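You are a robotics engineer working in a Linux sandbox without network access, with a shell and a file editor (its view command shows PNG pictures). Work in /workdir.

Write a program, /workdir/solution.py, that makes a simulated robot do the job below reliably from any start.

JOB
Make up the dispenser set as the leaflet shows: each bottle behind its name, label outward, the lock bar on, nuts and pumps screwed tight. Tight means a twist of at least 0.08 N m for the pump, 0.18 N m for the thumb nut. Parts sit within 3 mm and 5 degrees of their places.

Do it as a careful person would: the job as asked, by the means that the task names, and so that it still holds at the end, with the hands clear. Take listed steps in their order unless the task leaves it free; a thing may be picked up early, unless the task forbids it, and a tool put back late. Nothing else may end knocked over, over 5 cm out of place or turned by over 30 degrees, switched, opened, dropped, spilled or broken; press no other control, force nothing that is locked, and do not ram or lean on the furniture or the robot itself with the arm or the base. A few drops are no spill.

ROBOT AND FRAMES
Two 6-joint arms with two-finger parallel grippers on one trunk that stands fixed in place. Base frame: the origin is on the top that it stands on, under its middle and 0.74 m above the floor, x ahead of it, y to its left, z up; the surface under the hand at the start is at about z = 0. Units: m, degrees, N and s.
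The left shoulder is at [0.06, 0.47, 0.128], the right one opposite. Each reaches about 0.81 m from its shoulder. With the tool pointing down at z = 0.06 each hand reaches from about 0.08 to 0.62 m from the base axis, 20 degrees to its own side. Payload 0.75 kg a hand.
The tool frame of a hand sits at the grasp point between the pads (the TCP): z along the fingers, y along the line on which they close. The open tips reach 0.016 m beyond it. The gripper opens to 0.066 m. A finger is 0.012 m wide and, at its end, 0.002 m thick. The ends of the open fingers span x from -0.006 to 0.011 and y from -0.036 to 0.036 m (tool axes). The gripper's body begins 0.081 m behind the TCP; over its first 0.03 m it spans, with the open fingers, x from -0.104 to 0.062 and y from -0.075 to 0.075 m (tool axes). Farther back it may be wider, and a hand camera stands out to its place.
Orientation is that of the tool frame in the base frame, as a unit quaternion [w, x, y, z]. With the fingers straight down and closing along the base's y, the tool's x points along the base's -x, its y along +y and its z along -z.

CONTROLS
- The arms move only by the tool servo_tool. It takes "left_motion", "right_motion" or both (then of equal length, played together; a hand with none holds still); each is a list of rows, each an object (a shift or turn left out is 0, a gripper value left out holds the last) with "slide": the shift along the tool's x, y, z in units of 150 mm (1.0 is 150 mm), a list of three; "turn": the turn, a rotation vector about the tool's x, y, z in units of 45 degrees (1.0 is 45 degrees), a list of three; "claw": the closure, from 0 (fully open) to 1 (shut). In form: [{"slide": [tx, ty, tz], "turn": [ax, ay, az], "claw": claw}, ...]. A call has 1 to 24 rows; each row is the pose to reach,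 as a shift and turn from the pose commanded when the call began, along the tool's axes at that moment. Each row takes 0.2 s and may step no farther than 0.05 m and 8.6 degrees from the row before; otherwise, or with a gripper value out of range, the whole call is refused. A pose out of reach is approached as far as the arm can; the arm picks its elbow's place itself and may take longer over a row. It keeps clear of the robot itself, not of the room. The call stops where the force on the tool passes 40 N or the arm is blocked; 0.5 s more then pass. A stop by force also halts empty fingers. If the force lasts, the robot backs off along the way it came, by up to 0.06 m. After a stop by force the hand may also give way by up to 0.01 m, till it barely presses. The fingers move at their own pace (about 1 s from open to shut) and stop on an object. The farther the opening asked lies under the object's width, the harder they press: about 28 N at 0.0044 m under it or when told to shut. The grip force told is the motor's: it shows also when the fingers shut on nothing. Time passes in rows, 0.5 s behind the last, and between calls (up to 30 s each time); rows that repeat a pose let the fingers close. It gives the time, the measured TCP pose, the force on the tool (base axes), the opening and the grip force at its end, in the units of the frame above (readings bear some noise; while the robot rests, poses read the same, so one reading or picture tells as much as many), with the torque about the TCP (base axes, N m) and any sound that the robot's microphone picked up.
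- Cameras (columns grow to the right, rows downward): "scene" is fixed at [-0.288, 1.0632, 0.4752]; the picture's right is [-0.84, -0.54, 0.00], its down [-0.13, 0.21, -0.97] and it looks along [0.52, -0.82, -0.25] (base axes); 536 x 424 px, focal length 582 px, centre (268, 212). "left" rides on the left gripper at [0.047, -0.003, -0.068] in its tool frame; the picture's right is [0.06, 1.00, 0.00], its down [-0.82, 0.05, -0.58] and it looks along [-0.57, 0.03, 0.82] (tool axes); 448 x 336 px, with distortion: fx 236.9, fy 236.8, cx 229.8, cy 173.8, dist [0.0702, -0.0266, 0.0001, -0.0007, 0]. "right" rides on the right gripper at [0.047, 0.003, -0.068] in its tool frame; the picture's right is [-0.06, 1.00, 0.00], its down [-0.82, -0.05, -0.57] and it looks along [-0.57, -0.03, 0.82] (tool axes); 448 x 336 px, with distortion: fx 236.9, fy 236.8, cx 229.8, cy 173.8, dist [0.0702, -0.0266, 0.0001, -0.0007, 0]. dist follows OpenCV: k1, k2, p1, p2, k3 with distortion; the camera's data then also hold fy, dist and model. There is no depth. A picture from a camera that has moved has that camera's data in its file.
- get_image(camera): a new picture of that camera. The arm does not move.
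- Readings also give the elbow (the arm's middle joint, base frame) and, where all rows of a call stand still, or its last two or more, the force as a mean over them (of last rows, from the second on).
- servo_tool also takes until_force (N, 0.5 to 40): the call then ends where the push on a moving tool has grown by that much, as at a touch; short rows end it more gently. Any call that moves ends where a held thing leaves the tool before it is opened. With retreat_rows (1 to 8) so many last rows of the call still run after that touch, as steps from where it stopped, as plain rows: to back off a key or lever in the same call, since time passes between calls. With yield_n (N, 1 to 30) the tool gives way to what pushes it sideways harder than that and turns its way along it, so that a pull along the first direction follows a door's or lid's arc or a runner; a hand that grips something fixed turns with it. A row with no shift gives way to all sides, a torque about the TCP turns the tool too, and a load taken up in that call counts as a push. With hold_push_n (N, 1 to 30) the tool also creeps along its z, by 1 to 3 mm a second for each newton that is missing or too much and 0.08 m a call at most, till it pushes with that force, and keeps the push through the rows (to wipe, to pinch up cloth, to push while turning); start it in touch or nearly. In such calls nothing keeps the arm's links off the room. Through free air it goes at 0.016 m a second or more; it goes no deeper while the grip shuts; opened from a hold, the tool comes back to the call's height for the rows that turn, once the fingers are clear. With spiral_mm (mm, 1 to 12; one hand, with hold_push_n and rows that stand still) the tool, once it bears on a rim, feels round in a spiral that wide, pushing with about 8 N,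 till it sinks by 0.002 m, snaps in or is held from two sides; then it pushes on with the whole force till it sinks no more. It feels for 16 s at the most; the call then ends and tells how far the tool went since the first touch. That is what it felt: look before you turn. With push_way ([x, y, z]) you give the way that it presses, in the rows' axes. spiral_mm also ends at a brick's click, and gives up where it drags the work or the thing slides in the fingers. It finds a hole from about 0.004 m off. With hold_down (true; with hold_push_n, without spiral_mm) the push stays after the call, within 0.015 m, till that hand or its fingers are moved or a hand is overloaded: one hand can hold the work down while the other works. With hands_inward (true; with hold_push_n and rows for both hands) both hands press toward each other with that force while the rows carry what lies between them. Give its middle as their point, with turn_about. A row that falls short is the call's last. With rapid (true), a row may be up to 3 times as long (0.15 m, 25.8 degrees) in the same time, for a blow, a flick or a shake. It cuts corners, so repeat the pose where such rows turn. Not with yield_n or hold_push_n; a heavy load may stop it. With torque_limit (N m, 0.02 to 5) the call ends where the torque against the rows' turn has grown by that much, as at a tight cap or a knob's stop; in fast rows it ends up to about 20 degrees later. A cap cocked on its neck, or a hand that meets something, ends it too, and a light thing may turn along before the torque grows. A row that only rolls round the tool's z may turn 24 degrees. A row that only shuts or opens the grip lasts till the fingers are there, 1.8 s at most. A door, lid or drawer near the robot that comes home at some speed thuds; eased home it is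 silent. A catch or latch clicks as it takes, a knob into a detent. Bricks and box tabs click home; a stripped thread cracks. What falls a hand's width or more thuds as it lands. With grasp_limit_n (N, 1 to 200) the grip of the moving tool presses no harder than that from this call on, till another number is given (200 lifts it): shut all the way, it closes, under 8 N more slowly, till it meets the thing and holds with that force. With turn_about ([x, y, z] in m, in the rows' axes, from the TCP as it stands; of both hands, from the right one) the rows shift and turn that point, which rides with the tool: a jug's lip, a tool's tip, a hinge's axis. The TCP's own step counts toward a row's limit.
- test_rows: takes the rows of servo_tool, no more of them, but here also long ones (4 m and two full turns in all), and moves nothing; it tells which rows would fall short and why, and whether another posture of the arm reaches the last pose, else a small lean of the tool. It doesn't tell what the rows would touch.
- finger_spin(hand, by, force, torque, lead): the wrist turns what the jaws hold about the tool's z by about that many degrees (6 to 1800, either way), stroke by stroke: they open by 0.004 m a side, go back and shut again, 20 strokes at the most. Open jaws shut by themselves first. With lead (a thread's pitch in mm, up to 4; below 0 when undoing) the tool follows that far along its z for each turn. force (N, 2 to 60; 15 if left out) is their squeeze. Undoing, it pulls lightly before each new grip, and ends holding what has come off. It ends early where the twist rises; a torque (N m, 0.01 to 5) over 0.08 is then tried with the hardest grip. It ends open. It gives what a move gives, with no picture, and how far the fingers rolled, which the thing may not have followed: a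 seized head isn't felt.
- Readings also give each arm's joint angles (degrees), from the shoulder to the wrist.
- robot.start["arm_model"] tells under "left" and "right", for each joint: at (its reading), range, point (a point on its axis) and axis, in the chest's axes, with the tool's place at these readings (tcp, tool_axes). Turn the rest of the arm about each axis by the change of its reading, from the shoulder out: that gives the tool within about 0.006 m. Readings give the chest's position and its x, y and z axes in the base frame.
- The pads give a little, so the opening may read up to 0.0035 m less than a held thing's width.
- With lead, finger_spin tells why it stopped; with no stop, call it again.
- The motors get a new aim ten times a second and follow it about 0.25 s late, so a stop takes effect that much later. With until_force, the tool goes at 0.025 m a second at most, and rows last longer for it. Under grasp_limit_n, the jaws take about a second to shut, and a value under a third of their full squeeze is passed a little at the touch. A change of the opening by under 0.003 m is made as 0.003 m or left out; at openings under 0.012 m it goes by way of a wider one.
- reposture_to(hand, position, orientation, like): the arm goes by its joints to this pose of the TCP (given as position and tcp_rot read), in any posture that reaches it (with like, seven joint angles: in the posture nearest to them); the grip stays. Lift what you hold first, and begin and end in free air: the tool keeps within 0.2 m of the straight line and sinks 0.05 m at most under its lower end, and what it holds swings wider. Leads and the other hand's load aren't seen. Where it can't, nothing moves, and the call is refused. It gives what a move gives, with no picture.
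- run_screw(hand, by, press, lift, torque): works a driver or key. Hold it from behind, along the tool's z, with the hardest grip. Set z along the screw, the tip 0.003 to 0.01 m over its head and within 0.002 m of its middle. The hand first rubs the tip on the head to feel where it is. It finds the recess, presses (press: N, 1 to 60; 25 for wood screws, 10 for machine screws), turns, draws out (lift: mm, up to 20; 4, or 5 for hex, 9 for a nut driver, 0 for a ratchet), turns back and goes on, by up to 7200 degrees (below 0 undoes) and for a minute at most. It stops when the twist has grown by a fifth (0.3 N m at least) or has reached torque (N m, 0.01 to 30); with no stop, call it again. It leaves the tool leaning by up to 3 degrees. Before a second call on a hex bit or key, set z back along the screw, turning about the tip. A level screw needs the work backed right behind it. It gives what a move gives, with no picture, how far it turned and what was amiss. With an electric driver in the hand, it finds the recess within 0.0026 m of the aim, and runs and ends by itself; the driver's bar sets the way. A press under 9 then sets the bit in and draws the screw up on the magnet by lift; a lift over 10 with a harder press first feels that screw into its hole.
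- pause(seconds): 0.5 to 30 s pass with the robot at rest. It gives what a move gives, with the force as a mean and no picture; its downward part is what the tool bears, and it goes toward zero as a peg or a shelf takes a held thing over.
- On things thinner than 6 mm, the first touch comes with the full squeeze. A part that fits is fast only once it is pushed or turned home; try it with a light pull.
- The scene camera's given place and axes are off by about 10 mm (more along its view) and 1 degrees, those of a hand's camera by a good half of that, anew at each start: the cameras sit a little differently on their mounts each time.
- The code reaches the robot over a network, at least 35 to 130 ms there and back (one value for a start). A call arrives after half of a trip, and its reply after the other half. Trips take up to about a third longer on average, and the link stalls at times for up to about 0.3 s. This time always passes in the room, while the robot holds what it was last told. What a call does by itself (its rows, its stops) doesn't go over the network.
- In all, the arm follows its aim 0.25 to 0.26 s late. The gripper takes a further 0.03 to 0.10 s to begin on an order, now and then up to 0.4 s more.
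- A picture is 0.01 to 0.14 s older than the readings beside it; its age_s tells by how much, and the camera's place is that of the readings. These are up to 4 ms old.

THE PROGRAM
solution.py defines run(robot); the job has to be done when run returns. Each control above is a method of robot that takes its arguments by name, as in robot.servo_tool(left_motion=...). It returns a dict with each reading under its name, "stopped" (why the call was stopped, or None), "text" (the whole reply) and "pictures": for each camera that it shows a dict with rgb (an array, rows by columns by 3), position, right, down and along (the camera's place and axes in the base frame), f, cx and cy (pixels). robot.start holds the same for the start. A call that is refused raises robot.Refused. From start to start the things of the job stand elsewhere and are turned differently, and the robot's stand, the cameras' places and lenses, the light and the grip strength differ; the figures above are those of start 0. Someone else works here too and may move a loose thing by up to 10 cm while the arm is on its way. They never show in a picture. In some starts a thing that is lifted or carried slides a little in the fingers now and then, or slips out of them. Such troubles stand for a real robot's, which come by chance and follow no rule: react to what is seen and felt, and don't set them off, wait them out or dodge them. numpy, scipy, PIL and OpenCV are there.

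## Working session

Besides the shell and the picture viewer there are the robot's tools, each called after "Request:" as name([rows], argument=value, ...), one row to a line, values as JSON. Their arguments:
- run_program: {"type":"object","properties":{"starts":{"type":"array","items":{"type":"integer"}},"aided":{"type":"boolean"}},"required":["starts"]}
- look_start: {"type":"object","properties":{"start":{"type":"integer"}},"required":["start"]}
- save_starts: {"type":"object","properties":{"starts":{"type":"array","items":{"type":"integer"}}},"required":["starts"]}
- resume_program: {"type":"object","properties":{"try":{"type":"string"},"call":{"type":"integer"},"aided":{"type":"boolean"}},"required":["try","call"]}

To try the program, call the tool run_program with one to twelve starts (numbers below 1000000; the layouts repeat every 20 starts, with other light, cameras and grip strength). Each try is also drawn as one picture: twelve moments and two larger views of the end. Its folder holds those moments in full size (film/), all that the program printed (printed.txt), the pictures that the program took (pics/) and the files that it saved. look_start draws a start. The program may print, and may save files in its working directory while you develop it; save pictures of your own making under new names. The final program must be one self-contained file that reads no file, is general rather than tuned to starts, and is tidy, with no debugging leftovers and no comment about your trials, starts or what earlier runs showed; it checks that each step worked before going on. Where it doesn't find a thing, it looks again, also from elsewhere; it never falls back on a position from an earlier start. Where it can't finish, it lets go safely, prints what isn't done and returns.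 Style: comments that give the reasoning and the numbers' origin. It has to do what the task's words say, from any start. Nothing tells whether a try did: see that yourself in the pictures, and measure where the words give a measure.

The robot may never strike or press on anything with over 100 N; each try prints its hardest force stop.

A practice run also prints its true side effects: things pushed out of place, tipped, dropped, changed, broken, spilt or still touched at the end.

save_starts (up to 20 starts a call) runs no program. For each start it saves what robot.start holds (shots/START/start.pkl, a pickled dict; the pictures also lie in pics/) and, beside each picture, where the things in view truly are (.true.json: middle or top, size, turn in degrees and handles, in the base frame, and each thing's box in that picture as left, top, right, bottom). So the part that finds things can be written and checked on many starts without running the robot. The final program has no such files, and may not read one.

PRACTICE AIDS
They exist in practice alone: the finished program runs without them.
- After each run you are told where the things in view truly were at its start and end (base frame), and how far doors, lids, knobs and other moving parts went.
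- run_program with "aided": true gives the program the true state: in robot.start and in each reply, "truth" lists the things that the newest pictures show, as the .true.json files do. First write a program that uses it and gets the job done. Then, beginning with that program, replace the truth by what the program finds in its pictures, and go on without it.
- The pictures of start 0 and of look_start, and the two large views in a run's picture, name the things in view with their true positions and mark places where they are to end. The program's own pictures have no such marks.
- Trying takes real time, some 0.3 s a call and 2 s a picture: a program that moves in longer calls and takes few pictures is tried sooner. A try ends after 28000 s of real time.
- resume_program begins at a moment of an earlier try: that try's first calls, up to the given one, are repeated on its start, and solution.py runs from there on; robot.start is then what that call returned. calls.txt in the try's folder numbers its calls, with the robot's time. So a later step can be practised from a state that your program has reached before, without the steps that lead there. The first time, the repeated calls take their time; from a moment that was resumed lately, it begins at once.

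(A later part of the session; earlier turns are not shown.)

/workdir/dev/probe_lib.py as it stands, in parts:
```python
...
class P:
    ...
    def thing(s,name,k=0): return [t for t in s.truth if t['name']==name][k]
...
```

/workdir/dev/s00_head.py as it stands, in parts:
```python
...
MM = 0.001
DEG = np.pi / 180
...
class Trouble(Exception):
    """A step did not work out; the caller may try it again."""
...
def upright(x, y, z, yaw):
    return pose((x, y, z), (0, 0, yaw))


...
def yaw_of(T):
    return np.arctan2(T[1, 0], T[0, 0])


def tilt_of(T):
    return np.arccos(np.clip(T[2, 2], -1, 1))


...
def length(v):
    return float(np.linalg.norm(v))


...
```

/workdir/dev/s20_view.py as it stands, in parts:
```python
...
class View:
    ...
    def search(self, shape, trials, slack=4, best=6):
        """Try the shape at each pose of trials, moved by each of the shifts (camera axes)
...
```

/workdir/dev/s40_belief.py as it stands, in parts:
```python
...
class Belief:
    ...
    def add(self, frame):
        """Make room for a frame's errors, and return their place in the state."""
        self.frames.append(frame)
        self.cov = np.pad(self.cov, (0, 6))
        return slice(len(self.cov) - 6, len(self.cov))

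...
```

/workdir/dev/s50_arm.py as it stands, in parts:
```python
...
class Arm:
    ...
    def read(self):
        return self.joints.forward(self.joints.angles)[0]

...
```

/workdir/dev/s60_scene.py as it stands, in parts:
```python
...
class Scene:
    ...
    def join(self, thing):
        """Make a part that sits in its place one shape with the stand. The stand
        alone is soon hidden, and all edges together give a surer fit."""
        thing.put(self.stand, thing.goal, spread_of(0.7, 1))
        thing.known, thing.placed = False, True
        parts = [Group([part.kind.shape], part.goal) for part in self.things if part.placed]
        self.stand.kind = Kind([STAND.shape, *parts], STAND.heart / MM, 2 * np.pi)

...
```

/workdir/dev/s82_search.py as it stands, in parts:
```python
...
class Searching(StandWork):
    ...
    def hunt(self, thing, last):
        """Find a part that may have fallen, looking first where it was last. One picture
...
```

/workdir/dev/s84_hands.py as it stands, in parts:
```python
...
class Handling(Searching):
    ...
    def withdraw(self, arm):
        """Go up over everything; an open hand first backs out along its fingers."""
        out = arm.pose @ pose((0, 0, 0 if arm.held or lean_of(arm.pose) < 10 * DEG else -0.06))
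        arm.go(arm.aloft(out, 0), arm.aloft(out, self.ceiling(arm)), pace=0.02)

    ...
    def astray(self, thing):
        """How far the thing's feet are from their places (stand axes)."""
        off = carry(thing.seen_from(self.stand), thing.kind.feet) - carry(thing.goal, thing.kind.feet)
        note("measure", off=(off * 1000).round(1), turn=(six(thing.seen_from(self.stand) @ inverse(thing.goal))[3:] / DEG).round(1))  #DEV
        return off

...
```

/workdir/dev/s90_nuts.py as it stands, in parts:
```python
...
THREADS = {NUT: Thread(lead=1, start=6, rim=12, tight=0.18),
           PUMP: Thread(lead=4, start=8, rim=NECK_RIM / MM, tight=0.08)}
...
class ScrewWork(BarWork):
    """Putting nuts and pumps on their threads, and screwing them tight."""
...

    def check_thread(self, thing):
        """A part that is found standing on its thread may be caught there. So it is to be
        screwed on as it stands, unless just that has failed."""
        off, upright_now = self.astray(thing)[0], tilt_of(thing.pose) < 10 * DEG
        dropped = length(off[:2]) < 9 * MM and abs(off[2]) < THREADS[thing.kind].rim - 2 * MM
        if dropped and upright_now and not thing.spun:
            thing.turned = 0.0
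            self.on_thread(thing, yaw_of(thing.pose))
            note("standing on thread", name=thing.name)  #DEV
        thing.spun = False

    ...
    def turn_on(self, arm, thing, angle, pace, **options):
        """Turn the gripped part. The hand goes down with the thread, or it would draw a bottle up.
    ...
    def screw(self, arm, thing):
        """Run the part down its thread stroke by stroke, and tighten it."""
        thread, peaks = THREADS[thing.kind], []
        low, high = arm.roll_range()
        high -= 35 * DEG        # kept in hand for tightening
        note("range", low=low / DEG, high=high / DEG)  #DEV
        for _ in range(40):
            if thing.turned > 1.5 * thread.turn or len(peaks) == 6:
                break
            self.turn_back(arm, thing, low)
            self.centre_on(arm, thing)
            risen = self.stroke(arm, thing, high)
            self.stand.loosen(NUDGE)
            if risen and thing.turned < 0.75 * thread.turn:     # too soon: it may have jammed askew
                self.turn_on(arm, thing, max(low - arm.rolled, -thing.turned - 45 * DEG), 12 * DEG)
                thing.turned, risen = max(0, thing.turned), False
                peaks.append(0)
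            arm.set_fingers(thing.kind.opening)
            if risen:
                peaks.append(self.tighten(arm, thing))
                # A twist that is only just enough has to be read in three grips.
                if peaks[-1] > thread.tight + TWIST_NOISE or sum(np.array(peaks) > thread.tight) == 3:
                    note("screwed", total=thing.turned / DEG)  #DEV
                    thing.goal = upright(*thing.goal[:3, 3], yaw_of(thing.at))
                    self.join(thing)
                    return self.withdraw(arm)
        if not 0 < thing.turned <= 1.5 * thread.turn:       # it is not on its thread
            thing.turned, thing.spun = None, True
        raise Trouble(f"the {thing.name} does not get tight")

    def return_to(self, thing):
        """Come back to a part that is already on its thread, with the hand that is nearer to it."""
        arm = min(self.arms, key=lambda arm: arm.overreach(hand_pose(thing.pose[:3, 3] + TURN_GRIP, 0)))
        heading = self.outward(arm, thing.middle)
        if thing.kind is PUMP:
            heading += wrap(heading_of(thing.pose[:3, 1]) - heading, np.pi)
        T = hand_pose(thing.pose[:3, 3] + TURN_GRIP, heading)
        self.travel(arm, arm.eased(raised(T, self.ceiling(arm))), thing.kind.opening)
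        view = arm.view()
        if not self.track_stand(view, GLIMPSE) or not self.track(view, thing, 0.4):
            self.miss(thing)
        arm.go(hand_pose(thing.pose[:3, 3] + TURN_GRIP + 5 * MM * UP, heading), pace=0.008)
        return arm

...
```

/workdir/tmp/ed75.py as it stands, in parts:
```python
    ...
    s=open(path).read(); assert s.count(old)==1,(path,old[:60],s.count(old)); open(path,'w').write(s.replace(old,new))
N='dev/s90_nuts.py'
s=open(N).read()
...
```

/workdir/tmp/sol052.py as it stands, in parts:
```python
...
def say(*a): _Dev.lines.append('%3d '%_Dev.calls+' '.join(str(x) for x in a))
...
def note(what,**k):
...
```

View /workdir/tmp/m.png

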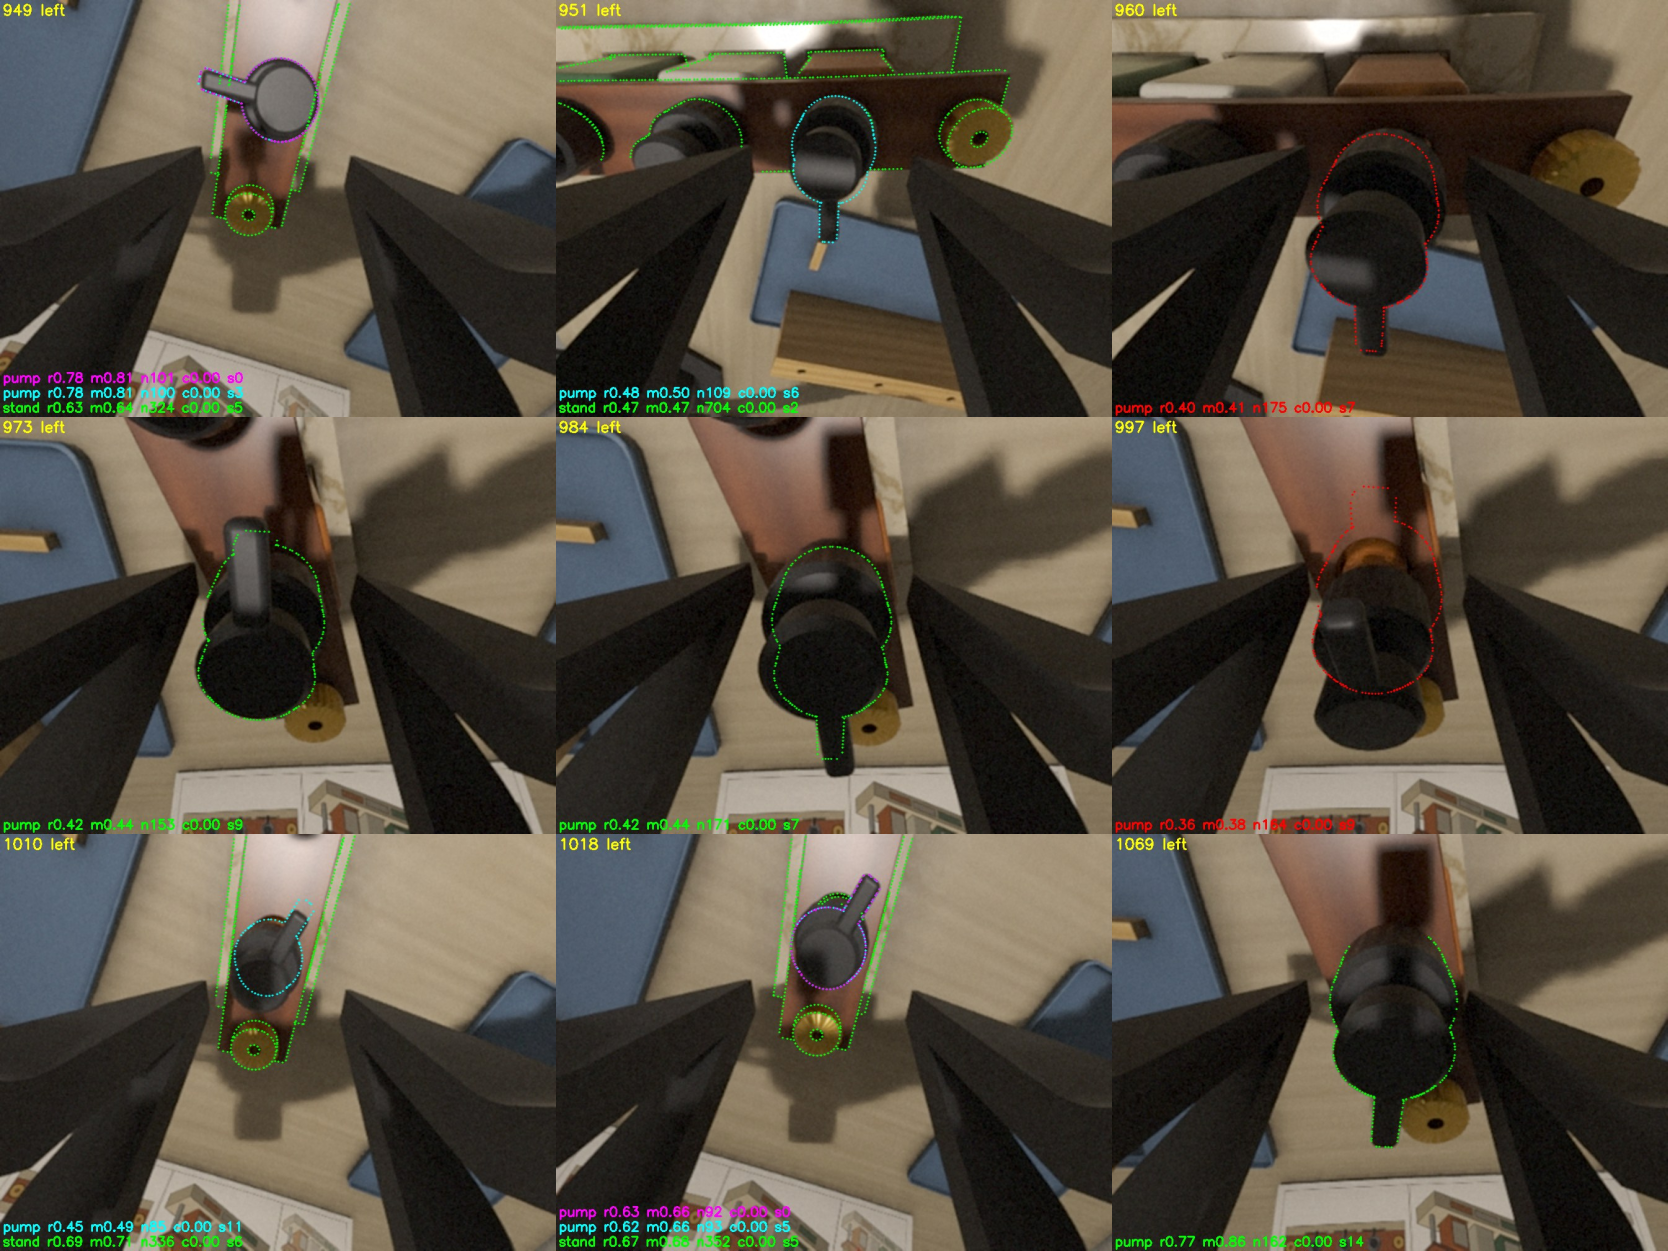

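```bash
cd /workdir && for r in 051_start216 052_start218 057_start231 075_start243 050_start206; do echo "=== $r"; grep -n "stroke {\|screwed\|TROUBLE\|DONE\|tighten\|PROVOKE\|standing\|caught" runs/$r/dev.txt | grep -B4 -A9 "'by': -" | cut -c1-170 | head -40; done; sed -n 1240,1259p runs/076_start241/dev.txt | cut -c1-200
```

```text
=== 051_start216
696:521 screwed {'total': 722.497}
698:522 DONE {'step': 'the pump of the shampoo bottle'}
766:564 stroke {'by': 157.9984, 'total': 157.9984, 'torque': 0.09, 'opening': 0.0308}
774:573 stroke {'by': 179.537, 'total': 337.5354, 'torque': 0.15, 'opening': 0.031}
775:574 stroke {'by': -284.4417, 'total': 53.0937, 'torque': -0.08, 'opening': 0.031}
785:585 stroke {'by': 283.3384, 'total': 336.432, 'torque': 0.08, 'opening': 0.031}
793:594 stroke {'by': 181.1333, 'total': 517.5654, 'torque': 0.06, 'opening': 0.0308}
804:606 stroke {'by': 142.0182, 'total': 659.5835, 'torque': 0.09, 'opening': 0.0308}
806:607 stroke {'by': 37.2054, 'total': 696.7889, 'torque': 0.13, 'opening': 0.0308}
816:618 stroke {'by': 12.0996, 'total': 708.8884, 'torque': -0.05, 'opening': 0.0308}
824:627 stroke {'by': 2.1736, 'total': 711.062, 'torque': 0.18, 'opening': 0.0308}
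825:628 stroke {'by': 3.2015, 'total': 714.2635, 'torque': 0.24, 'opening': 0.0308}
826:629 stroke {'by': 2.9219, 'total': 717.1854, 'torque': 0.2, 'opening': 0.0308}
827:630 stroke {'by': 2.7911, 'total': 719.9766, 'torque': 0.23, 'opening': 0.0308}
=== 052_start218
593:447 stroke {'by': 284.1228, 'total': 568.8988, 'torque': 0.09, 'opening': 0.0252}
601:456 stroke {'by': 283.3352, 'total': 852.2341, 'torque': 0.14, 'opening': 0.0246}
608:464 stroke {'by': 283.5232, 'total': 1135.7572, 'torque': 0.1, 'opening': 0.0246}
614:471 stroke {'by': 7.5537, 'total': 1143.311, 'torque': -0.12, 'opening': 0.0237}
616:473 stroke {'by': -7.5234, 'total': 1135.7875, 'torque': -0.1, 'opening': 0.0237}
626:484 stroke {'by': 285.1511, 'total': 1420.9386, 'torque': 0.14, 'opening': 0.0252}
633:492 stroke {'by': 283.5754, 'total': 1704.514, 'torque': 0.08, 'opening': 0.0246}
640:500 stroke {'by': 283.5367, 'total': 1988.0507, 'torque': 0.1, 'opening': 0.0252}
646:507 stroke {'by': 111.4232, 'total': 2099.474, 'torque': 0.11, 'opening': 0.0246}
648:508 stroke {'by': 64.9552, 'total': 2164.4292, 'torque': 0.08, 'opening': 0.0246}
650:509 stroke {'by': 44.2507, 'total': 2208.6798, 'torque': -0.14, 'opening': 0.0246}
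657:517 stroke {'by': 2.2689, 'total': 2210.9487, 'torque': 0.25, 'opening': 0.0246}
658:518 stroke {'by': 2.8572, 'total': 2213.8059, 'torque': 0.36, 'opening': 0.0246}
659:519 stroke {'by': 2.8986, 'total': 2216.7045, 'torque': 0.31, 'opening': 0.0246}
=== 057_start231
916:679 screwed {'total': 727.0357}
918:680 DONE {'step': 'the pump of the conditioner bottle'}
985:725 stroke {'by': 151.948, 'total': 151.948, 'torque': 0.11, 'opening': 0.031}
993:734 stroke {'by': 180.3324, 'total': 332.2804, 'torque': 0.14, 'opening': 0.031}
994:735 stroke {'by': -283.7369, 'total': 48.5435, 'torque': -0.12, 'opening': 0.031}
1002:744 stroke {'by': 283.6384, 'total': 332.182, 'torque': 0.07, 'opening': 0.031}
1010:753 stroke {'by': 180.3511, 'total': 512.5331, 'torque': 0.07, 'opening': 0.031}
1019:763 stroke {'by': 146.5933, 'total': 659.1264, 'torque': 0.08, 'opening': 0.031}
1021:764 stroke {'by': 35.0934, 'total': 694.2199, 'torque': 0.09, 'opening': 0.031}
1033:777 stroke {'by': 15.8523, 'total': 710.0722, 'torque': -0.08, 'opening': 0.031}
1041:786 stroke {'by': 2.2732, 'total': 712.3453, 'torque': 0.17, 'opening': 0.031}
1042:787 stroke {'by': 3.264, 'total': 715.6093, 'torque': 0.16, 'opening': 0.031}
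1043:788 stroke {'by': 2.442, 'total': 718.0514, 'torque': 0.21, 'opening': 0.031}
1044:789 stroke {'by': 3.1814, 'total': 721.2327, 'torque': 0.21, 'opening': 0.031}
=== 075_start243
827:573 PROVOKE 2
832:578 caught {'name': 'pump', 'rose': 29.5082}
879:606 stroke {'by': 162.9016, 'total': 162.9016, 'torque': 0.03, 'opening': 0.0301}
888:616 stroke {'by': 182.9769, 'total': 345.8785, 'torque': 0.14, 'opening': 0.0301}
889:617 stroke {'by': -283.4047, 'total': 62.4738, 'torque': -0.06, 'opening': 0.0301}
899:628 stroke {'by': 284.1401, 'total': 346.614, 'torque': 0.06, 'opening': 0.0301}
910:640 stroke {'by': 180.6717, 'total': 527.2856, 'torque': 0.07, 'opening': 0.0301}
920:651 stroke {'by': 132.1709, 'total': 659.4565, 'torque': 0.04, 'opening': 0.031}
922:652 stroke {'by': 60.3081, 'total': 719.7646, 'torque': 0.13, 'opening': 0.031}
931:662 stroke {'by': 6.1479, 'total': 725.9125, 'torque': -0.09, 'opening': 0.031}
937:669 stroke {'by': 2.8943, 'total': 728.8068, 'torque': 0.19, 'opening': 0.031}
938:670 stroke {'by': 2.7342, 'total': 731.541, 'torque': 0.2, 'opening': 0.031}
939:671 stroke {'by': 2.8949, 'total': 734.4359, 'torque': 0.19, 'opening': 0.031}
940:672 stroke {'by': 3.1152, 'total': 737.5511, 'torque': 0.22, 'opening': 0.031}
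=== 050_start206
839:629 stroke {'by': 3.3462, 'total': 340.4577, 'torque': 0.08, 'opening': 0.0311}
840:630 stroke {'by': 2.9446, 'total': 343.4023, 'torque': 0.08, 'opening': 0.0311}
841:631 stroke {'by': 2.8357, 'total': 346.238, 'torque': 0.11, 'opening': 0.0311}
842:631 tighten {'twists': [0.0, 0.1, 0.04, 0.07, 0.07, 0.1], 'friction': 0.01}
843:632 stroke {'by': -297.5401, 'total': 48.6979, 'torque': -0.08, 'opening': 0.0311}
852:642 stroke {'by': 283.0303, 'total': 331.7282, 'torque': 0.1, 'opening': 0.0308}
860:651 stroke {'by': 2.692, 'total': 334.4202, 'torque': 0.09, 'opening': 0.0311}
861:652 stroke {'by': 3.1394, 'total': 337.5595, 'torque': 0.12, 'opening': 0.0311}
862:653 stroke {'by': 3.1719, 'total': 340.7315, 'torque': 0.08, 'opening': 0.0311}
863:654 stroke {'by': 2.8179, 'total': 343.5494, 'torque': 0.1, 'opening': 0.0311}
864:654 tighten {'twists': [0.0, 0.08, 0.11, 0.07, 0.09], 'friction': 0.01}
865:655 stroke {'by': -295.7248, 'total': 47.8246, 'torque': -0.11, 'opening': 0.0311}
875:666 stroke {'by': 104.6998, 'total': 152.5244, 'torque': 0.1, 'opening': 0.0308}
882:674 stroke {'by': 2.9614, 'total': 155.4858, 'torque': 0.08, 'opening': 0.0311}
883:675 stroke {'by': 2.9821, 'total': 158.4679, 'torque': 0.07, 'opening': 0.0311}
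884:676 stroke {'by': 2.8747, 'total': 161.3426, 'torque': 0.07, 'opening': 0.0311}
885:677 stroke {'by': 3.0994, 'total': 164.442, 'torque': 0.1, 'opening': 0.0311}
886:678 stroke {'by': 2.8616, 'total': 167.3036, 'torque': 0.08, 'opening': 0.0311}
887:679 stroke {'by': 3.3196, 'total': 170.6232, 'torque': 0.08, 'opening': 0.0311}
888:679 tighten {'twists': [0.0, 0.07, 0.06, 0.06, 0.09, 0.07, 0.07], 'friction': 0.01}
889:680 stroke {'by': -301.8504, 'total': -131.2272, 'torque': -0.03, 'opening': 0.0308}
898:690 stroke {'by': 105.5054, 'total': 105.5054, 'torque': 0.1, 'opening': 0.0308}
905:698 stroke {'by': 2.7997, 'total': 108.3051, 'torque': 0.07, 'opening': 0.0308}
906:699 stroke {'by': 2.7121, 'total': 111.0172, 'torque': 0.06, 'opening': 0.0308}
907:700 stroke {'by': 3.1014, 'total': 114.1186, 'torque': 0.08, 'opening': 0.0308}
908:701 stroke {'by': 2.9493, 'total': 117.0679, 'torque': 0.09, 'opening': 0.0308}
909:702 stroke {'by': 2.8893, 'total': 119.9572, 'torque': 0.12, 'opening': 0.0308}
910:703 stroke {'by': 3.0585, 'total': 123.0157, 'torque': 0.11, 'opening': 0.0308}
911:703 tighten {'twists': [0.0, 0.06, 0.05, 0.07, 0.08, 0.11, 0.1], 'friction': 0.01}
912:704 stroke {'by': -301.3635, 'total': -178.3478, 'torque': -0.03, 'opening': 0.0308}
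921:714 stroke {'by': 283.625, 'total': 283.625, 'torque': 0.07, 'opening': 0.0308}
927:721 stroke {'by': 2.5446, 'total': 286.1696, 'torque': 0.11, 'opening': 0.0311}
928:722 stroke {'by': 3.1131, 'total': 289.2827, 'torque': 0.1, 'opening': 0.0311}
929:723 stroke {'by': 2.8126, 'total': 292.0954, 'torque': 0.08, 'opening': 0.0311}
930:724 stroke {'by': 3.1164, 'total': 295.2118, 'torque': 0.06, 'opening': 0.0311}
931:725 stroke {'by': 2.8002, 'total': 298.012, 'torque': 0.06, 'opening': 0.0311}
932:726 stroke {'by': 3.4898, 'total': 301.5018, 'torque': 0.07, 'opening': 0.0311}
933:727 stroke {'by': 2.7646, 'total': 304.2664, 'torque': 0.08, 'opening': 0.0311}
934:727 tighten {'twists': [0.0, 0.1, 0.09, 0.07, 0.05, 0.05, 0.06, 0.07], 'friction': 0.01}
935:728 stroke {'by': -304.7425, 'total': -0.4762, 'torque': -0.09, 'opening': 0.0311}
935    r OK  stand r0.52 m0.53 n755 c0.00 s6 [217.9 -0.0 0.9] yaw 11.1 tilt 0.2
935 measure {'off': [[-1.5, 0.2, 51.8]], 'turn': [-0.9, 0.1, -1.0]}
936 r go [282.2 13.6 154.0] hd 101 lean 2 off [-2.7 1.4 1.5] [0.2 -0.1 0.0] F [2.9 8.6 5.9] lag [-0.2 -1.5 -0.0 0.2 -0.0 -0.6] mv [-0.0 -3.0 12.4 0.4 -10.4 -0.8] 
937 hold {'steady': 0.8409, 'slid': 0.8392}
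937    r OK  pump r0.84 m0.88 n78 c0.00 s0 in hand [-1.7 0.1 -18.6 -1.3 2.3 -90.2]
937 pushed {'steady': 0.46, 'pushed': 0.4594}
937    r OK  stand r0.46 m0.47 n614 c0.00 s6 [218.0 0.8 0.7] yaw 11.1 tilt 0.1
937 measure {'off': [[-3.1, 2.1, 15.5]], 'turn': [-0.3, -0.2, -0.4]}
938 CALL reposture_to {'hand': 'right', 'position': [0.27376528509423537, 0.022985723629616817, 0.16705042699873499], 'orientation': [-0.03757224282865582, 0.7727643043763216, -0.6335720074761328, 0.0
940 r go [278.9 14.2 212.8] hd 100 lean 2 off [-0.1 -0.4 -1.3] [-0.0 -0.1 -0.1] F [-3.8 -10.3 -5.0] lag [0.1 -0.1 -1.9 0.2 0.8 0.3] mv [0.0 4.2 -18.6 -0.1 14.3 0.1] 
941 r go [330.0 -320.0 240.0] hd -0 lean 0 off [0.3 1.9 -2.9] [-0.2 0.3 0.2] F [4.3 2.6 2.4] lag [-0.3 -1.3 0.1 0.0 0.1 0.3] mv [-36.7 -50.2 68.4 -0.0 -16.2 63.4] 
942 l go [242.2 90.1 205.6] hd -64 lean 12 off [1.0 4.2 -6.3] [1.0 1.0 0.4] F [0.5 -0.8 2.3] lag [0.6 -0.1 -0.3 -0.5 -0.5 0.3] mv [35.2 10.7 12.3 0.2 -35.3 -28.5] 
943    examine pump [278.9 14.8 132.8] yaw 11.5 tilt 6.5 r0.76/v1.0
944 l go [231.2 14.6 282.8] hd 1 lean 12 off [2.1 2.3 -10.1] [1.3 1.1 0.1] F [-1.7 10.2 -5.3] lag [0.7 0.4 -2.4 -0.9 0.5 0.5] mv [9.3 24.9 -51.4 -11.5 35.0 69.7] 
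945    examine pump [280.3 15.8 132.0] yaw 12.6 tilt 7.7 r0.65/v1.0 r0.76/v1.0
946 l go [293.6 59.8 281.9] hd -109 lean 12 off [-1.0 -1.0 -13.5] [1.4 1.5 -0.4] F [5.2 -9.2 3.6] lag [-0.1 -1.4 -0.6 -0.4 -0.2 -0.0] mv [-16.8 -8.3 14.6 21.3 -9.8 -120.7] 
947    examine pump [278.3 14.1 132.9] yaw 10.5 tilt 7.3 r0.75/v1.0 r0.65/v1.0 r0.75/v1.0
947 hunted {'name': 'pump', 'at': '[278.3 14.1 132.9] yaw 10.5 tilt 7.3'}
947 measure {'off': [[-3.9, 2.2, 11.7]], 'turn': [-3.3, -6.3, -0.4]}
947 standing on thread {'name': 'pump'}
```

```bash
cd /workdir && python3 - <<'E'
import glob,re,numpy as np
T={'nut':[],'pump':[]}
for f in sorted(glob.glob('/workdir/runs/*/dev.txt')):
    if int(f.split('/')[3][:3])<50: continue
    L=open(f).read().split('\n')
    for i,l in enumerate(L):
        m=re.search(r"screwed \{'total': (\S+)\}",l)
        if m:
            d=next((x for x in L[i:i+8] if 'DONE' in x),'')
            T['nut' if 'nut' in d else 'pump'].append((round(float(m[1])),f.split('/')[3]))
for k,v in T.items():
    a=np.array([x[0] for x in v]); print(k,len(a),np.percentile(a,[0,1,5,50,95,99,100]).round()); print(sorted(v)[:8],sorted(v)[-10:])
E
```

```text
nut 133 [2116. 2132. 2145. 2206. 2330. 2369. 2386.]
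[(2116, '075_start255'), (2131, '074_start255'), (2135, '076_start255'), (2137, '075_start246'), (2137, '075_start253'), (2141, '074_start250'), (2141, '075_start243'), (2147, '075_start250')] [(2317, '073_start257'), (2320, '051_start215'), (2328, '076_start241'), (2332, '075_start257'), (2346, '060_start241'), (2350, '051_start219'), (2352, '073_start257'), (2359, '075_start241'), (2373, '076_start241'), (2386, '074_start257')]
pump 189 [552. 669. 699. 731. 765. 783. 790.]
[(552, '076_start241'), (665, '076_start255'), (670, '075_start246'), (677, '075_start257'), (677, '076_start247'), (678, '076_start246'), (679, '075_start255'), (680, '075_start243')] [(767, '050_start202'), (773, '057_start228'), (776, '050_start207'), (776, '051_start217'), (776, '057_start235'), (778, '073_start253'), (783, '050_start204'), (783, '050_start208'), (786, '051_start214'), (790, '060_start241')]
```

```bash
cd /workdir && grep -h -B2 "standing on thread" runs/07[56]*/dev.txt | grep -v "^--" | cut -c1-120 | paste - - - | cut -c1-220; grep -n "def attach" -A12 dev/s40_belief.py; grep -n "class Thing" -A32 dev/s40_belief.py
```

```text
549 hunted {'name': 'thumb nut', 'at': '[342.2 27.6 119.4] yaw 2.8 tilt 2.9'}	549 measure {'off': [[-0.2, 1.4, 2.9]], 'turn': [3.0, -0.8, -9.4]}	549 standing on thread {'name': 'thumb nut'}
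907 hunted {'name': 'pump', 'at': '[222.1 3.1 125.5] yaw -43.2 tilt 0.5'}	907 measure {'off': [[-1.4, -1.2, 4.8]], 'turn': [0.6, 0.7, -56.5]}	907 standing on thread {'name': 'pump'}
1038 hunted {'name': 'pump', 'at': '[287.1 20.3 125.9] yaw 11.6 tilt 0.7'}	1038 measure {'off': [[-0.1, -0.2, 4.7]], 'turn': [1.0, 0.2, -1.5]}	1038 standing on thread {'name': 'pump'}
438 hunted {'name': 'thumb nut', 'at': '[96.2 -22.8 119.2] yaw -0.3 tilt 2.9'}	438 measure {'off': [[-1.4, -1.1, 3.4]], 'turn': [0.4, -4.1, 163.1]}	438 standing on thread {'name': 'thumb nut'}
731 hunted {'name': 'pump', 'at': '[212.3 14.0 125.1] yaw 147.8 tilt 0.9'}	731 measure {'off': [[-0.1, -2.1, 4.4]], 'turn': [-0.4, -1.0, -49.0]}	731 standing on thread {'name': 'pump'}
860 hunted {'name': 'pump', 'at': '[151.1 -6.6 126.6] yaw -169.4 tilt 1.3'}	860 measure {'off': [[-0.9, 0.6, 6.2]], 'turn': [0.9, 0.8, -6.1]}	860 standing on thread {'name': 'pump'}
419 hunted {'name': 'thumb nut', 'at': '[338.7 29.7 119.3] yaw 11.3 tilt 2.7'}	419 measure {'off': [[-0.0, -1.0, 3.0]], 'turn': [2.4, -1.3, -0.3]}	419 standing on thread {'name': 'thumb nut'}
712 hunted {'name': 'pump', 'at': '[218.7 6.6 125.2] yaw -48.4 tilt 0.4'}	712 measure {'off': [[-0.5, -0.8, 4.7]], 'turn': [0.4, 0.8, -60.3]}	712 standing on thread {'name': 'pump'}
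437 hunted {'name': 'thumb nut', 'at': '[104.2 -16.6 120.4] yaw -2.2 tilt 3.6'}	437 measure {'off': [[0.6, -1.6, 4.1]], 'turn': [-3.6, -4.1, 168.4]}	437 standing on thread {'name': 'thumb nut'}
687 hunted {'name': 'pump', 'at': '[224.9 2.9 126.2] yaw 130.5 tilt 0.7'}	687 measure {'off': [[0.3, -0.9, 5.3]], 'turn': [-0.6, -0.0, -59.3]}	687 standing on thread {'name': 'pump'}
816 hunted {'name': 'pump', 'at': '[161.2 -9.1 125.8] yaw 167.7 tilt 0.9'}	816 measure {'off': [[-0.6, -0.1, 5.0]], 'turn': [0.9, 0.3, -22.1]}	816 standing on thread {'name': 'pump'}
419 hunted {'name': 'thumb nut', 'at': '[344.8 22.9 119.3] yaw -1.3 tilt 2.7'}	419 measure {'off': [[-0.3, -0.6, 2.8]], 'turn': [2.4, -1.1, -11.2]}	419 standing on thread {'name': 'thumb nut'}
659 hunted {'name': 'pump', 'at': '[222.2 4.2 126.8] yaw -50.2 tilt 0.6'}	659 measure {'off': [[-1.9, -0.4, 5.7]], 'turn': [-0.6, 0.4, -60.2]}	659 standing on thread {'name': 'pump'}
791 hunted {'name': 'pump', 'at': '[289.3 17.1 126.7] yaw 8.9 tilt 0.7'}	791 measure {'off': [[-0.3, 0.8, 5.2]], 'turn': [0.7, 0.3, -1.1]}	791 standing on thread {'name': 'pump'}
424 hunted {'name': 'thumb nut', 'at': '[102.3 -22.4 121.6] yaw 2.3 tilt 3.6'}	424 measure {'off': [[0.8, -1.3, 4.9]], 'turn': [-4.3, -2.9, 169.5]}	424 standing on thread {'name': 'thumb nut'}
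680 hunted {'name': 'pump', 'at': '[220.3 4.3 125.4] yaw 134.9 tilt 1.2'}	680 measure {'off': [[1.5, -2.4, 4.2]], 'turn': [-1.2, 0.1, -58.8]}	680 standing on thread {'name': 'pump'}
811 hunted {'name': 'pump', 'at': '[158.1 -11.8 126.7] yaw 178.9 tilt 0.6'}	811 measure {'off': [[-0.6, -0.5, 5.5]], 'turn': [0.7, -0.1, -14.8]}	811 standing on thread {'name': 'pump'}
452 hunted {'name': 'thumb nut', 'at': '[346.0 22.1 117.8] yaw 9.1 tilt 2.3'}	452 measure {'off': [[-0.5, 1.3, 1.7]], 'turn': [2.1, -1.3, -0.2]}	452 standing on thread {'name': 'thumb nut'}
791 hunted {'name': 'pump', 'at': '[224.5 3.8 124.9] yaw -50.2 tilt 0.6'}	791 measure {'off': [[-0.8, -0.1, 3.6]], 'turn': [-0.0, 0.5, -60.9]}	791 standing on thread {'name': 'pump'}
924 hunted {'name': 'pump', 'at': '[290.0 17.9 124.8] yaw 10.2 tilt 0.6'}	924 measure {'off': [[0.2, 0.6, 3.6]], 'turn': [0.5, 0.3, -0.4]}	924 standing on thread {'name': 'pump'}
489 hunted {'name': 'thumb nut', 'at': '[337.7 18.5 118.3] yaw 9.4 tilt 2.4'}	489 measure {'off': [[-1.1, 1.7, 1.9]], 'turn': [2.4, -0.9, -0.4]}	489 standing on thread {'name': 'thumb nut'}
815 hunted {'name': 'pump', 'at': '[217.0 -1.4 124.2] yaw -48.7 tilt 0.3'}	815 measure {'off': [[-1.2, -0.6, 3.2]], 'turn': [0.1, 0.5, -59.5]}	815 standing on thread {'name': 'pump'}
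947 hunted {'name': 'pump', 'at': '[278.3 14.1 132.9] yaw 10.5 tilt 7.3'}	947 measure {'off': [[-3.9, 2.2, 11.7]], 'turn': [-3.3, -6.3, -0.4]}	947 standing on thread {'name': 'pump'}
436 hunted {'name': 'thumb nut', 'at': '[342.7 30.1 119.6] yaw -0.8 tilt 2.4'}	436 measure {'off': [[0.7, 2.6, 3.0]], 'turn': [2.0, -1.3, -11.5]}	436 standing on thread {'name': 'thumb nut'}
684 hunted {'name': 'pump', 'at': '[222.9 9.1 124.9] yaw -48.4 tilt 0.3'}	684 measure {'off': [[-0.3, 0.6, 4.2]], 'turn': [0.0, 0.8, -59.7]}	684 standing on thread {'name': 'pump'}
820 hunted {'name': 'pump', 'at': '[288.6 22.6 126.0] yaw 10.1 tilt 0.4'}	820 measure {'off': [[0.4, 0.4, 4.6]], 'turn': [0.6, 0.2, -1.1]}	820 standing on thread {'name': 'pump'}
425 hunted {'name': 'thumb nut', 'at': '[99.1 -17.9 120.7] yaw 0.2 tilt 2.6'}	425 measure {'off': [[-1.7, -2.9, 4.4]], 'turn': [-0.8, -3.7, 169.2]}	425 standing on thread {'name': 'thumb nut'}
673 hunted {'name': 'pump', 'at': '[217.2 4.2 126.3] yaw 132.0 tilt 0.4'}	673 measure {'off': [[1.1, 0.1, 5.3]], 'turn': [-0.3, -0.1, -58.9]}	673 standing on thread {'name': 'pump'}
803 hunted {'name': 'pump', 'at': '[154.7 -8.9 126.3] yaw -168.6 tilt 2.2'}	803 measure {'off': [[-1.1, 1.5, 5.5]], 'turn': [2.1, 0.8, 0.6]}	803 standing on thread {'name': 'pump'}
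450 hunted {'name': 'thumb nut', 'at': '[100.9 -21.8 121.4] yaw -1.6 tilt 1.5'}	450 measure {'off': [[1.6, -2.8, 5.0]], 'turn': [0.3, -1.9, 164.7]}	450 standing on thread {'name': 'thumb nut'}
697 hunted {'name': 'pump', 'at': '[220.2 7.3 125.3] yaw 137.4 tilt 1.6'}	697 measure {'off': [[0.0, -2.4, 4.4]], 'turn': [-1.6, 0.6, -56.7]}	697 standing on thread {'name': 'pump'}
831 hunted {'name': 'pump', 'at': '[156.6 -9.2 126.3] yaw 177.6 tilt 0.5'}	831 measure {'off': [[-0.1, -0.5, 5.3]], 'turn': [0.5, 0.2, -16.4]}	831 standing on thread {'name': 'pump'}
65:    def attach(self, parent, spread):
66-        """Let it ride with another parent from where it is now."""
67-        self.put(parent, self.seen_from(parent), spread)
68-
69-    def loosen(self, spread):
70-        self.belief.cov[self.span, self.span] += spread
71-
72-    def fade(self, kept, spread):
73-        """Keep only this share of what is known about a passing error."""
74-        self.at = unsix(kept * six(self.at))
75-        self.belief.cov[self.span] *= kept
76-        self.belief.cov[:, self.span] *= kept
77-        self.loosen((1 - kept ** 2) * spread)
93:class Thing(Frame):
94-    """A part of the set, and how far the work on it has got."""
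95-
96-    def __init__(self, belief, name, kind, colour):
97-        super().__init__(belief)
98-        self.name, self.kind, self.colour = name, kind, colour
99-        self.known = False      # whether it has a pose of its own
100-        self.placed = False     # whether it is done with, and counts as part of the stand
101-        self.goal = None        # its place on the stand
102-        self.home = None        # where it was first taken from
103-        self.touched = False    # whether a hand has been at it, so that it may lie in any way
104-        self.turned = None      # how far it has been screwed on, once it is on its thread
105-        self.spun = False       # whether it has just been turned without taking its thread
106-
107-    @property
108-    def middle(self):
109-        return carry(self.pose, self.kind.middle)
110-
111-    @property
112-    def shape(self):
113-        """What shows of it: all, unless it stands in a holder."""
114-        held = self.parent is not None and not isinstance(self.parent, Thing)
115-        return self.kind.whole if held or tilt_of(self.pose) > 20 * DEG else self.kind.shape
116-
117-    def turn(self, angle):
118-        """Take another side for its front; the thing itself stays as it is."""
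119-        half = upright(0, 0, 0, angle)
120-        self.at = self.at @ half
121-        back = adjoint(inverse(half))
122-        self.belief.cov[self.span] = back @ self.belief.cov[self.span]
123-        self.belief.cov[:, self.span] = self.belief.cov[:, self.span] @ back.T
```

```bash
cd /workdir && python3 - <<'E'
def sub(f,a,b):
    s=open(f).read(); assert s.count(a)==1,(f,a,s.count(a)); open(f,'w').write(s.replace(a,b))
f='dev/s90_nuts.py'
sub(f,'''    def check_thread(self, thing):
        """A part that is found standing on its thread may be caught there. So it is to be
        screwed on as it stands, unless just that has failed."""
        off, upright_now = self.astray(thing)[0], tilt_of(thing.pose) < 10 * DEG
        dropped = length(off[:2]) < 9 * MM and abs(off[2]) < THREADS[thing.kind].rim - 2 * MM
        if dropped and upright_now and not thing.spun:
''','''    def stands_under(self, thing, height):
        """Whether a part was seen upright over its place, and less than so high over it."""
        off = self.astray(thing)[0]
        return length(off[:2]) < 9 * MM and -0.01 < off[2] < height and tilt_of(thing.pose) < 6 * DEG

    def check_thread(self, thing):
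        """A part that is found standing on its thread may be caught there. So it is to be
        screwed on as it stands, unless just that has failed."""
        if self.stands_under(thing, THREADS[thing.kind].start + 2 * MM) and not thing.spun:
''')
sub(f,'''        thread, peaks = THREADS[thing.kind], []
''','''        thread, peaks, retreats = THREADS[thing.kind], [], 0
''')
sub(f,'''            if risen and thing.turned < 0.75 * thread.turn:     # too soon: it may have jammed askew
                self.turn_on(arm, thing, max(low - arm.rolled, -thing.turned - 45 * DEG), 12 * DEG)
                thing.turned, risen = max(0, thing.turned), False
                peaks.append(0)
''','''            # If the twist rises too soon, the part may have jammed askew. But where backing
            # off twice changes nothing, it is more likely that its turns are miscounted.
            if risen and thing.turned < 0.75 * thread.turn and retreats < 2:
                self.turn_on(arm, thing, max(low - arm.rolled, -thing.turned - 45 * DEG), 12 * DEG)
                thing.turned, risen, retreats = max(0, thing.turned), False, retreats + 1
''')
sub(f,'''                    note("screwed", total=thing.turned / DEG)  #DEV
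                    thing.goal = upright(*thing.goal[:3, 3], yaw_of(thing.at))
                    self.join(thing)
                    return self.withdraw(arm)
''','''                    note("screwed", total=thing.turned / DEG)  #DEV
                    return self.leave_tight(arm, thing)
''')
sub(f,'''    def return_to(self, thing):
''','''    def leave_tight(self, arm, thing):
        """Count a tight part as done, if its turns or else its height show that it is right down."""
        thread = THREADS[thing.kind]
        thing.goal = upright(*thing.goal[:3, 3], yaw_of(thing.at))
        self.withdraw(arm)
        if thing.turned < 0.75 * thread.turn:
            self.hunt(thing, thing.middle)
            if not self.stands_under(thing, thread.start / 2):
                raise Trouble(f"the {thing.name} has jammed on its thread")
        self.join(thing)

    def return_to(self, thing):
''')
E
cat > dev/e30.py <<'E'
# provoke: the count of turns is lost half way down the thread
_turn_back = ScrewWork.turn_back
_done = set()
def turn_back(self, arm, thing, low):
    k = (self.nuts + self.pumps).index(thing)
    if id(thing) not in _done and k in (0, 2, 4) and thing.turned > 0.45 * THREADS[thing.kind].turn:
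        _done.add(id(thing)); say('PROVOKE', k, thing.turned / DEG); thing.turned = 0.0
    return _turn_back(self, arm, thing, low)
ScrewWork.turn_back = turn_back
E
python3 build.py dev/e30.py; grep -n "def withdraw" -A5 dev/s84_hands.py
```

```text
2673 lines
107:    def withdraw(self, arm):
108-        """Go up over everything; an open hand first backs out along its fingers."""
109-        out = arm.pose @ pose((0, 0, 0 if arm.held or lean_of(arm.pose) < 10 * DEG else -0.06))
110-        arm.go(arm.aloft(out, 0), arm.aloft(out, self.ceiling(arm)), pace=0.02)
111-
112-    def allow_slide(self, arm, shift, turn):
```

Request:
run_program(starts=[241,255,243], aided=true)

```text
start 241: the program ran to its end; ended at 2208 s after 1471 calls; force stops 0; side effects: none; picture: runs/077_start241/film.png
truly, at the start (base frame, m): dispenser stand middle [0.319, 0.011, 0.064], turned -6.0 degrees; shampoo bottle middle [0.38, 0.36, 0.068], turned -92.0 degrees; conditioner bottle middle [0.48, 0.356, 0.068], turned -92.0 degrees; body wash bottle middle [0.28, 0.364, 0.068], turned -92.0 degrees; lock bar middle [0.377, -0.172, 0.024], turned -8.0 degrees; pump middle [0.274, -0.249, 0.074], turned -98.0 degrees; pump middle [0.358, -0.26, 0.074], turned -98.0 degrees; thumb nut middle [0.327, 0.277, 0.016], turned -2.0 degrees; thumb nut middle [0.427, 0.273, 0.016], turned -2.0 degrees; blue pump tray middle [0.371, -0.216, 0.047], turned -98.0 degrees; blue bottle tray middle [0.379, 0.325, 0.007], turned -92.0 degrees; dispenser leaflet middle [0.684, 0.057, 0.133], turned -91.0 degrees
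truly, at the end (base frame, m): dispenser stand middle [0.213, 0.008, 0.064], turned 10.0 degrees; shampoo bottle middle [0.148, -0.003, 0.074], turned 8.0 degrees; conditioner bottle middle [0.213, 0.009, 0.074], turned 9.0 degrees; body wash bottle middle [0.278, 0.02, 0.074], turned 9.0 degrees; lock bar middle [0.212, 0.008, 0.112], turned 10.0 degrees; pump middle [0.276, 0.014, 0.1], turned -15.0 degrees; pump middle [0.212, 0.002, 0.1], turned -7.0 degrees; pump middle [0.148, -0.01, 0.1], turned -6.0 degrees; thumb nut middle [0.093, -0.013, 0.125], turned -67.0 degrees; thumb nut middle [0.333, 0.03, 0.125], turned -89.0 degrees; blue pump tray middle [0.371, -0.216, 0.047], turned -98.0 degrees; blue bottle tray middle [0.379, 0.325, 0.007], turned -92.0 degrees; spindle middle [0.295, 0.64, 0.056], turned 0.0 degrees; divider middle [0.185, 0.643, 0.044], turned -90.0 degrees; spindle middle [0.295, 0.69, 0.056], turned 0.0 degrees; divider middle [0.185, 0.691, 0.044], turned -90.0 degrees
The dispenser set is made up.

start 255: the program ran to its end; ended at 1593 s after 948 calls; force stops 0; side effects: none; picture: runs/077_start255/film.png
truly, at the start (base frame, m): dispenser stand middle [0.349, 0.014, 0.064], turned -178.0 degrees; shampoo bottle middle [0.377, 0.351, 0.068], turned -97.0 degrees; conditioner bottle middle [0.476, 0.338, 0.068], turned -97.0 degrees; body wash bottle middle [0.278, 0.364, 0.068], turned -97.0 degrees; lock bar middle [0.359, -0.166, 0.024], turned -2.0 degrees; pump middle [0.264, -0.252, 0.074], turned -92.0 degrees; pump middle [0.349, -0.255, 0.074], turned -92.0 degrees; pump middle [0.434, -0.259, 0.074], turned -92.0 degrees; thumb nut middle [0.316, 0.273, 0.016], turned -7.0 degrees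; thumb nut middle [0.415, 0.26, 0.016], turned -7.0 degrees; blue pump tray middle [0.357, -0.211, 0.047], turned -92.0 degrees; blue bottle tray middle [0.372, 0.317, 0.007], turned -97.0 degrees; dispenser leaflet middle [0.685, 0.061, 0.133], turned -86.0 degrees
truly, at the end (base frame, m): dispenser stand middle [0.22, 0.001, 0.064], turned -169.0 degrees; shampoo bottle middle [0.285, 0.014, 0.074], turned -171.0 degrees; conditioner bottle middle [0.22, 0.001, 0.074], turned -171.0 degrees; body wash bottle middle [0.155, -0.012, 0.074], turned -171.0 degrees; lock bar middle [0.22, 0.001, 0.112], turned 11.0 degrees; pump middle [0.222, 0.007, 0.1], turned 163.0 degrees; pump middle [0.155, -0.005, 0.1], turned 180.0 degrees; pump middle [0.285, 0.02, 0.1], turned 178.0 degrees; thumb nut middle [0.34, 0.024, 0.125], turned -79.0 degrees; thumb nut middle [0.1, -0.022, 0.125], turned -87.0 degrees; blue pump tray middle [0.357, -0.211, 0.047], turned -92.0 degrees; blue bottle tray middle [0.372, 0.317, 0.007], turned -97.0 degrees
The dispenser set is made up.

start 243: the program ran to its end; ended at 1446 s after 834 calls; force stops 0; side effects: none; picture: runs/077_start243/film.png
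truly, at the start (base frame, m): dispenser stand middle [0.352, 0.051, 0.064], turned -176.0 degrees; shampoo bottle middle [0.349, 0.391, 0.068], turned -72.0 degrees; conditioner bottle middle [0.444, 0.422, 0.068], turned -72.0 degrees; body wash bottle middle [0.254, 0.36, 0.068], turned -72.0 degrees; lock bar middle [0.386, -0.247, 0.024], turned -1.0 degrees; pump middle [0.292, -0.335, 0.074], turned -91.0 degrees; pump middle [0.377, -0.337, 0.074], turned -91.0 degrees; pump middle [0.454, -0.315, 0.074], turned -114.0 degrees; thumb nut middle [0.328, 0.295, 0.016], turned 18.0 degrees; thumb nut middle [0.423, 0.326, 0.016], turned 18.0 degrees; blue bottle tray middle [0.36, 0.358, 0.007], turned -72.0 degrees; blue pump tray middle [0.385, -0.292, 0.047], turned -91.0 degrees; dispenser leaflet middle [0.685, 0.013, 0.133], turned -99.0 degrees
truly, at the end (base frame, m): dispenser stand middle [0.207, 0.013, 0.064], turned -164.0 degrees; shampoo bottle middle [0.27, 0.031, 0.074], turned -166.0 degrees; conditioner bottle middle [0.207, 0.013, 0.074], turned -166.0 degrees; body wash bottle middle [0.143, -0.005, 0.074], turned -166.0 degrees; lock bar middle [0.206, 0.013, 0.112], turned 15.0 degrees; pump middle [0.204, 0.019, 0.1], turned -156.0 degrees; pump middle [0.269, 0.038, 0.1], turned -172.0 degrees; thumb nut middle [0.324, 0.047, 0.125], turned -44.0 degrees; thumb nut middle [0.089, -0.02, 0.125], turned -56.0 degrees; blue pump tray middle [0.385, -0.292, 0.047], turned -91.0 degrees; blue bottle tray middle [0.36, 0.358, 0.007], turned -72.0 degrees; spindle middle [0.295, 0.64, 0.056], turned 0.0 degrees; divider middle [0.185, 0.643, 0.044], turned -90.0 degrees; spindle middle [0.295, 0.69, 0.056], turned 0.0 degrees; divider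 middle [0.185, 0.691, 0.044], turned -90.0 degrees; spindle holder middle [0.295, 0.715, 0.011], turned -90.0 degrees
The dispenser set is made up.
```

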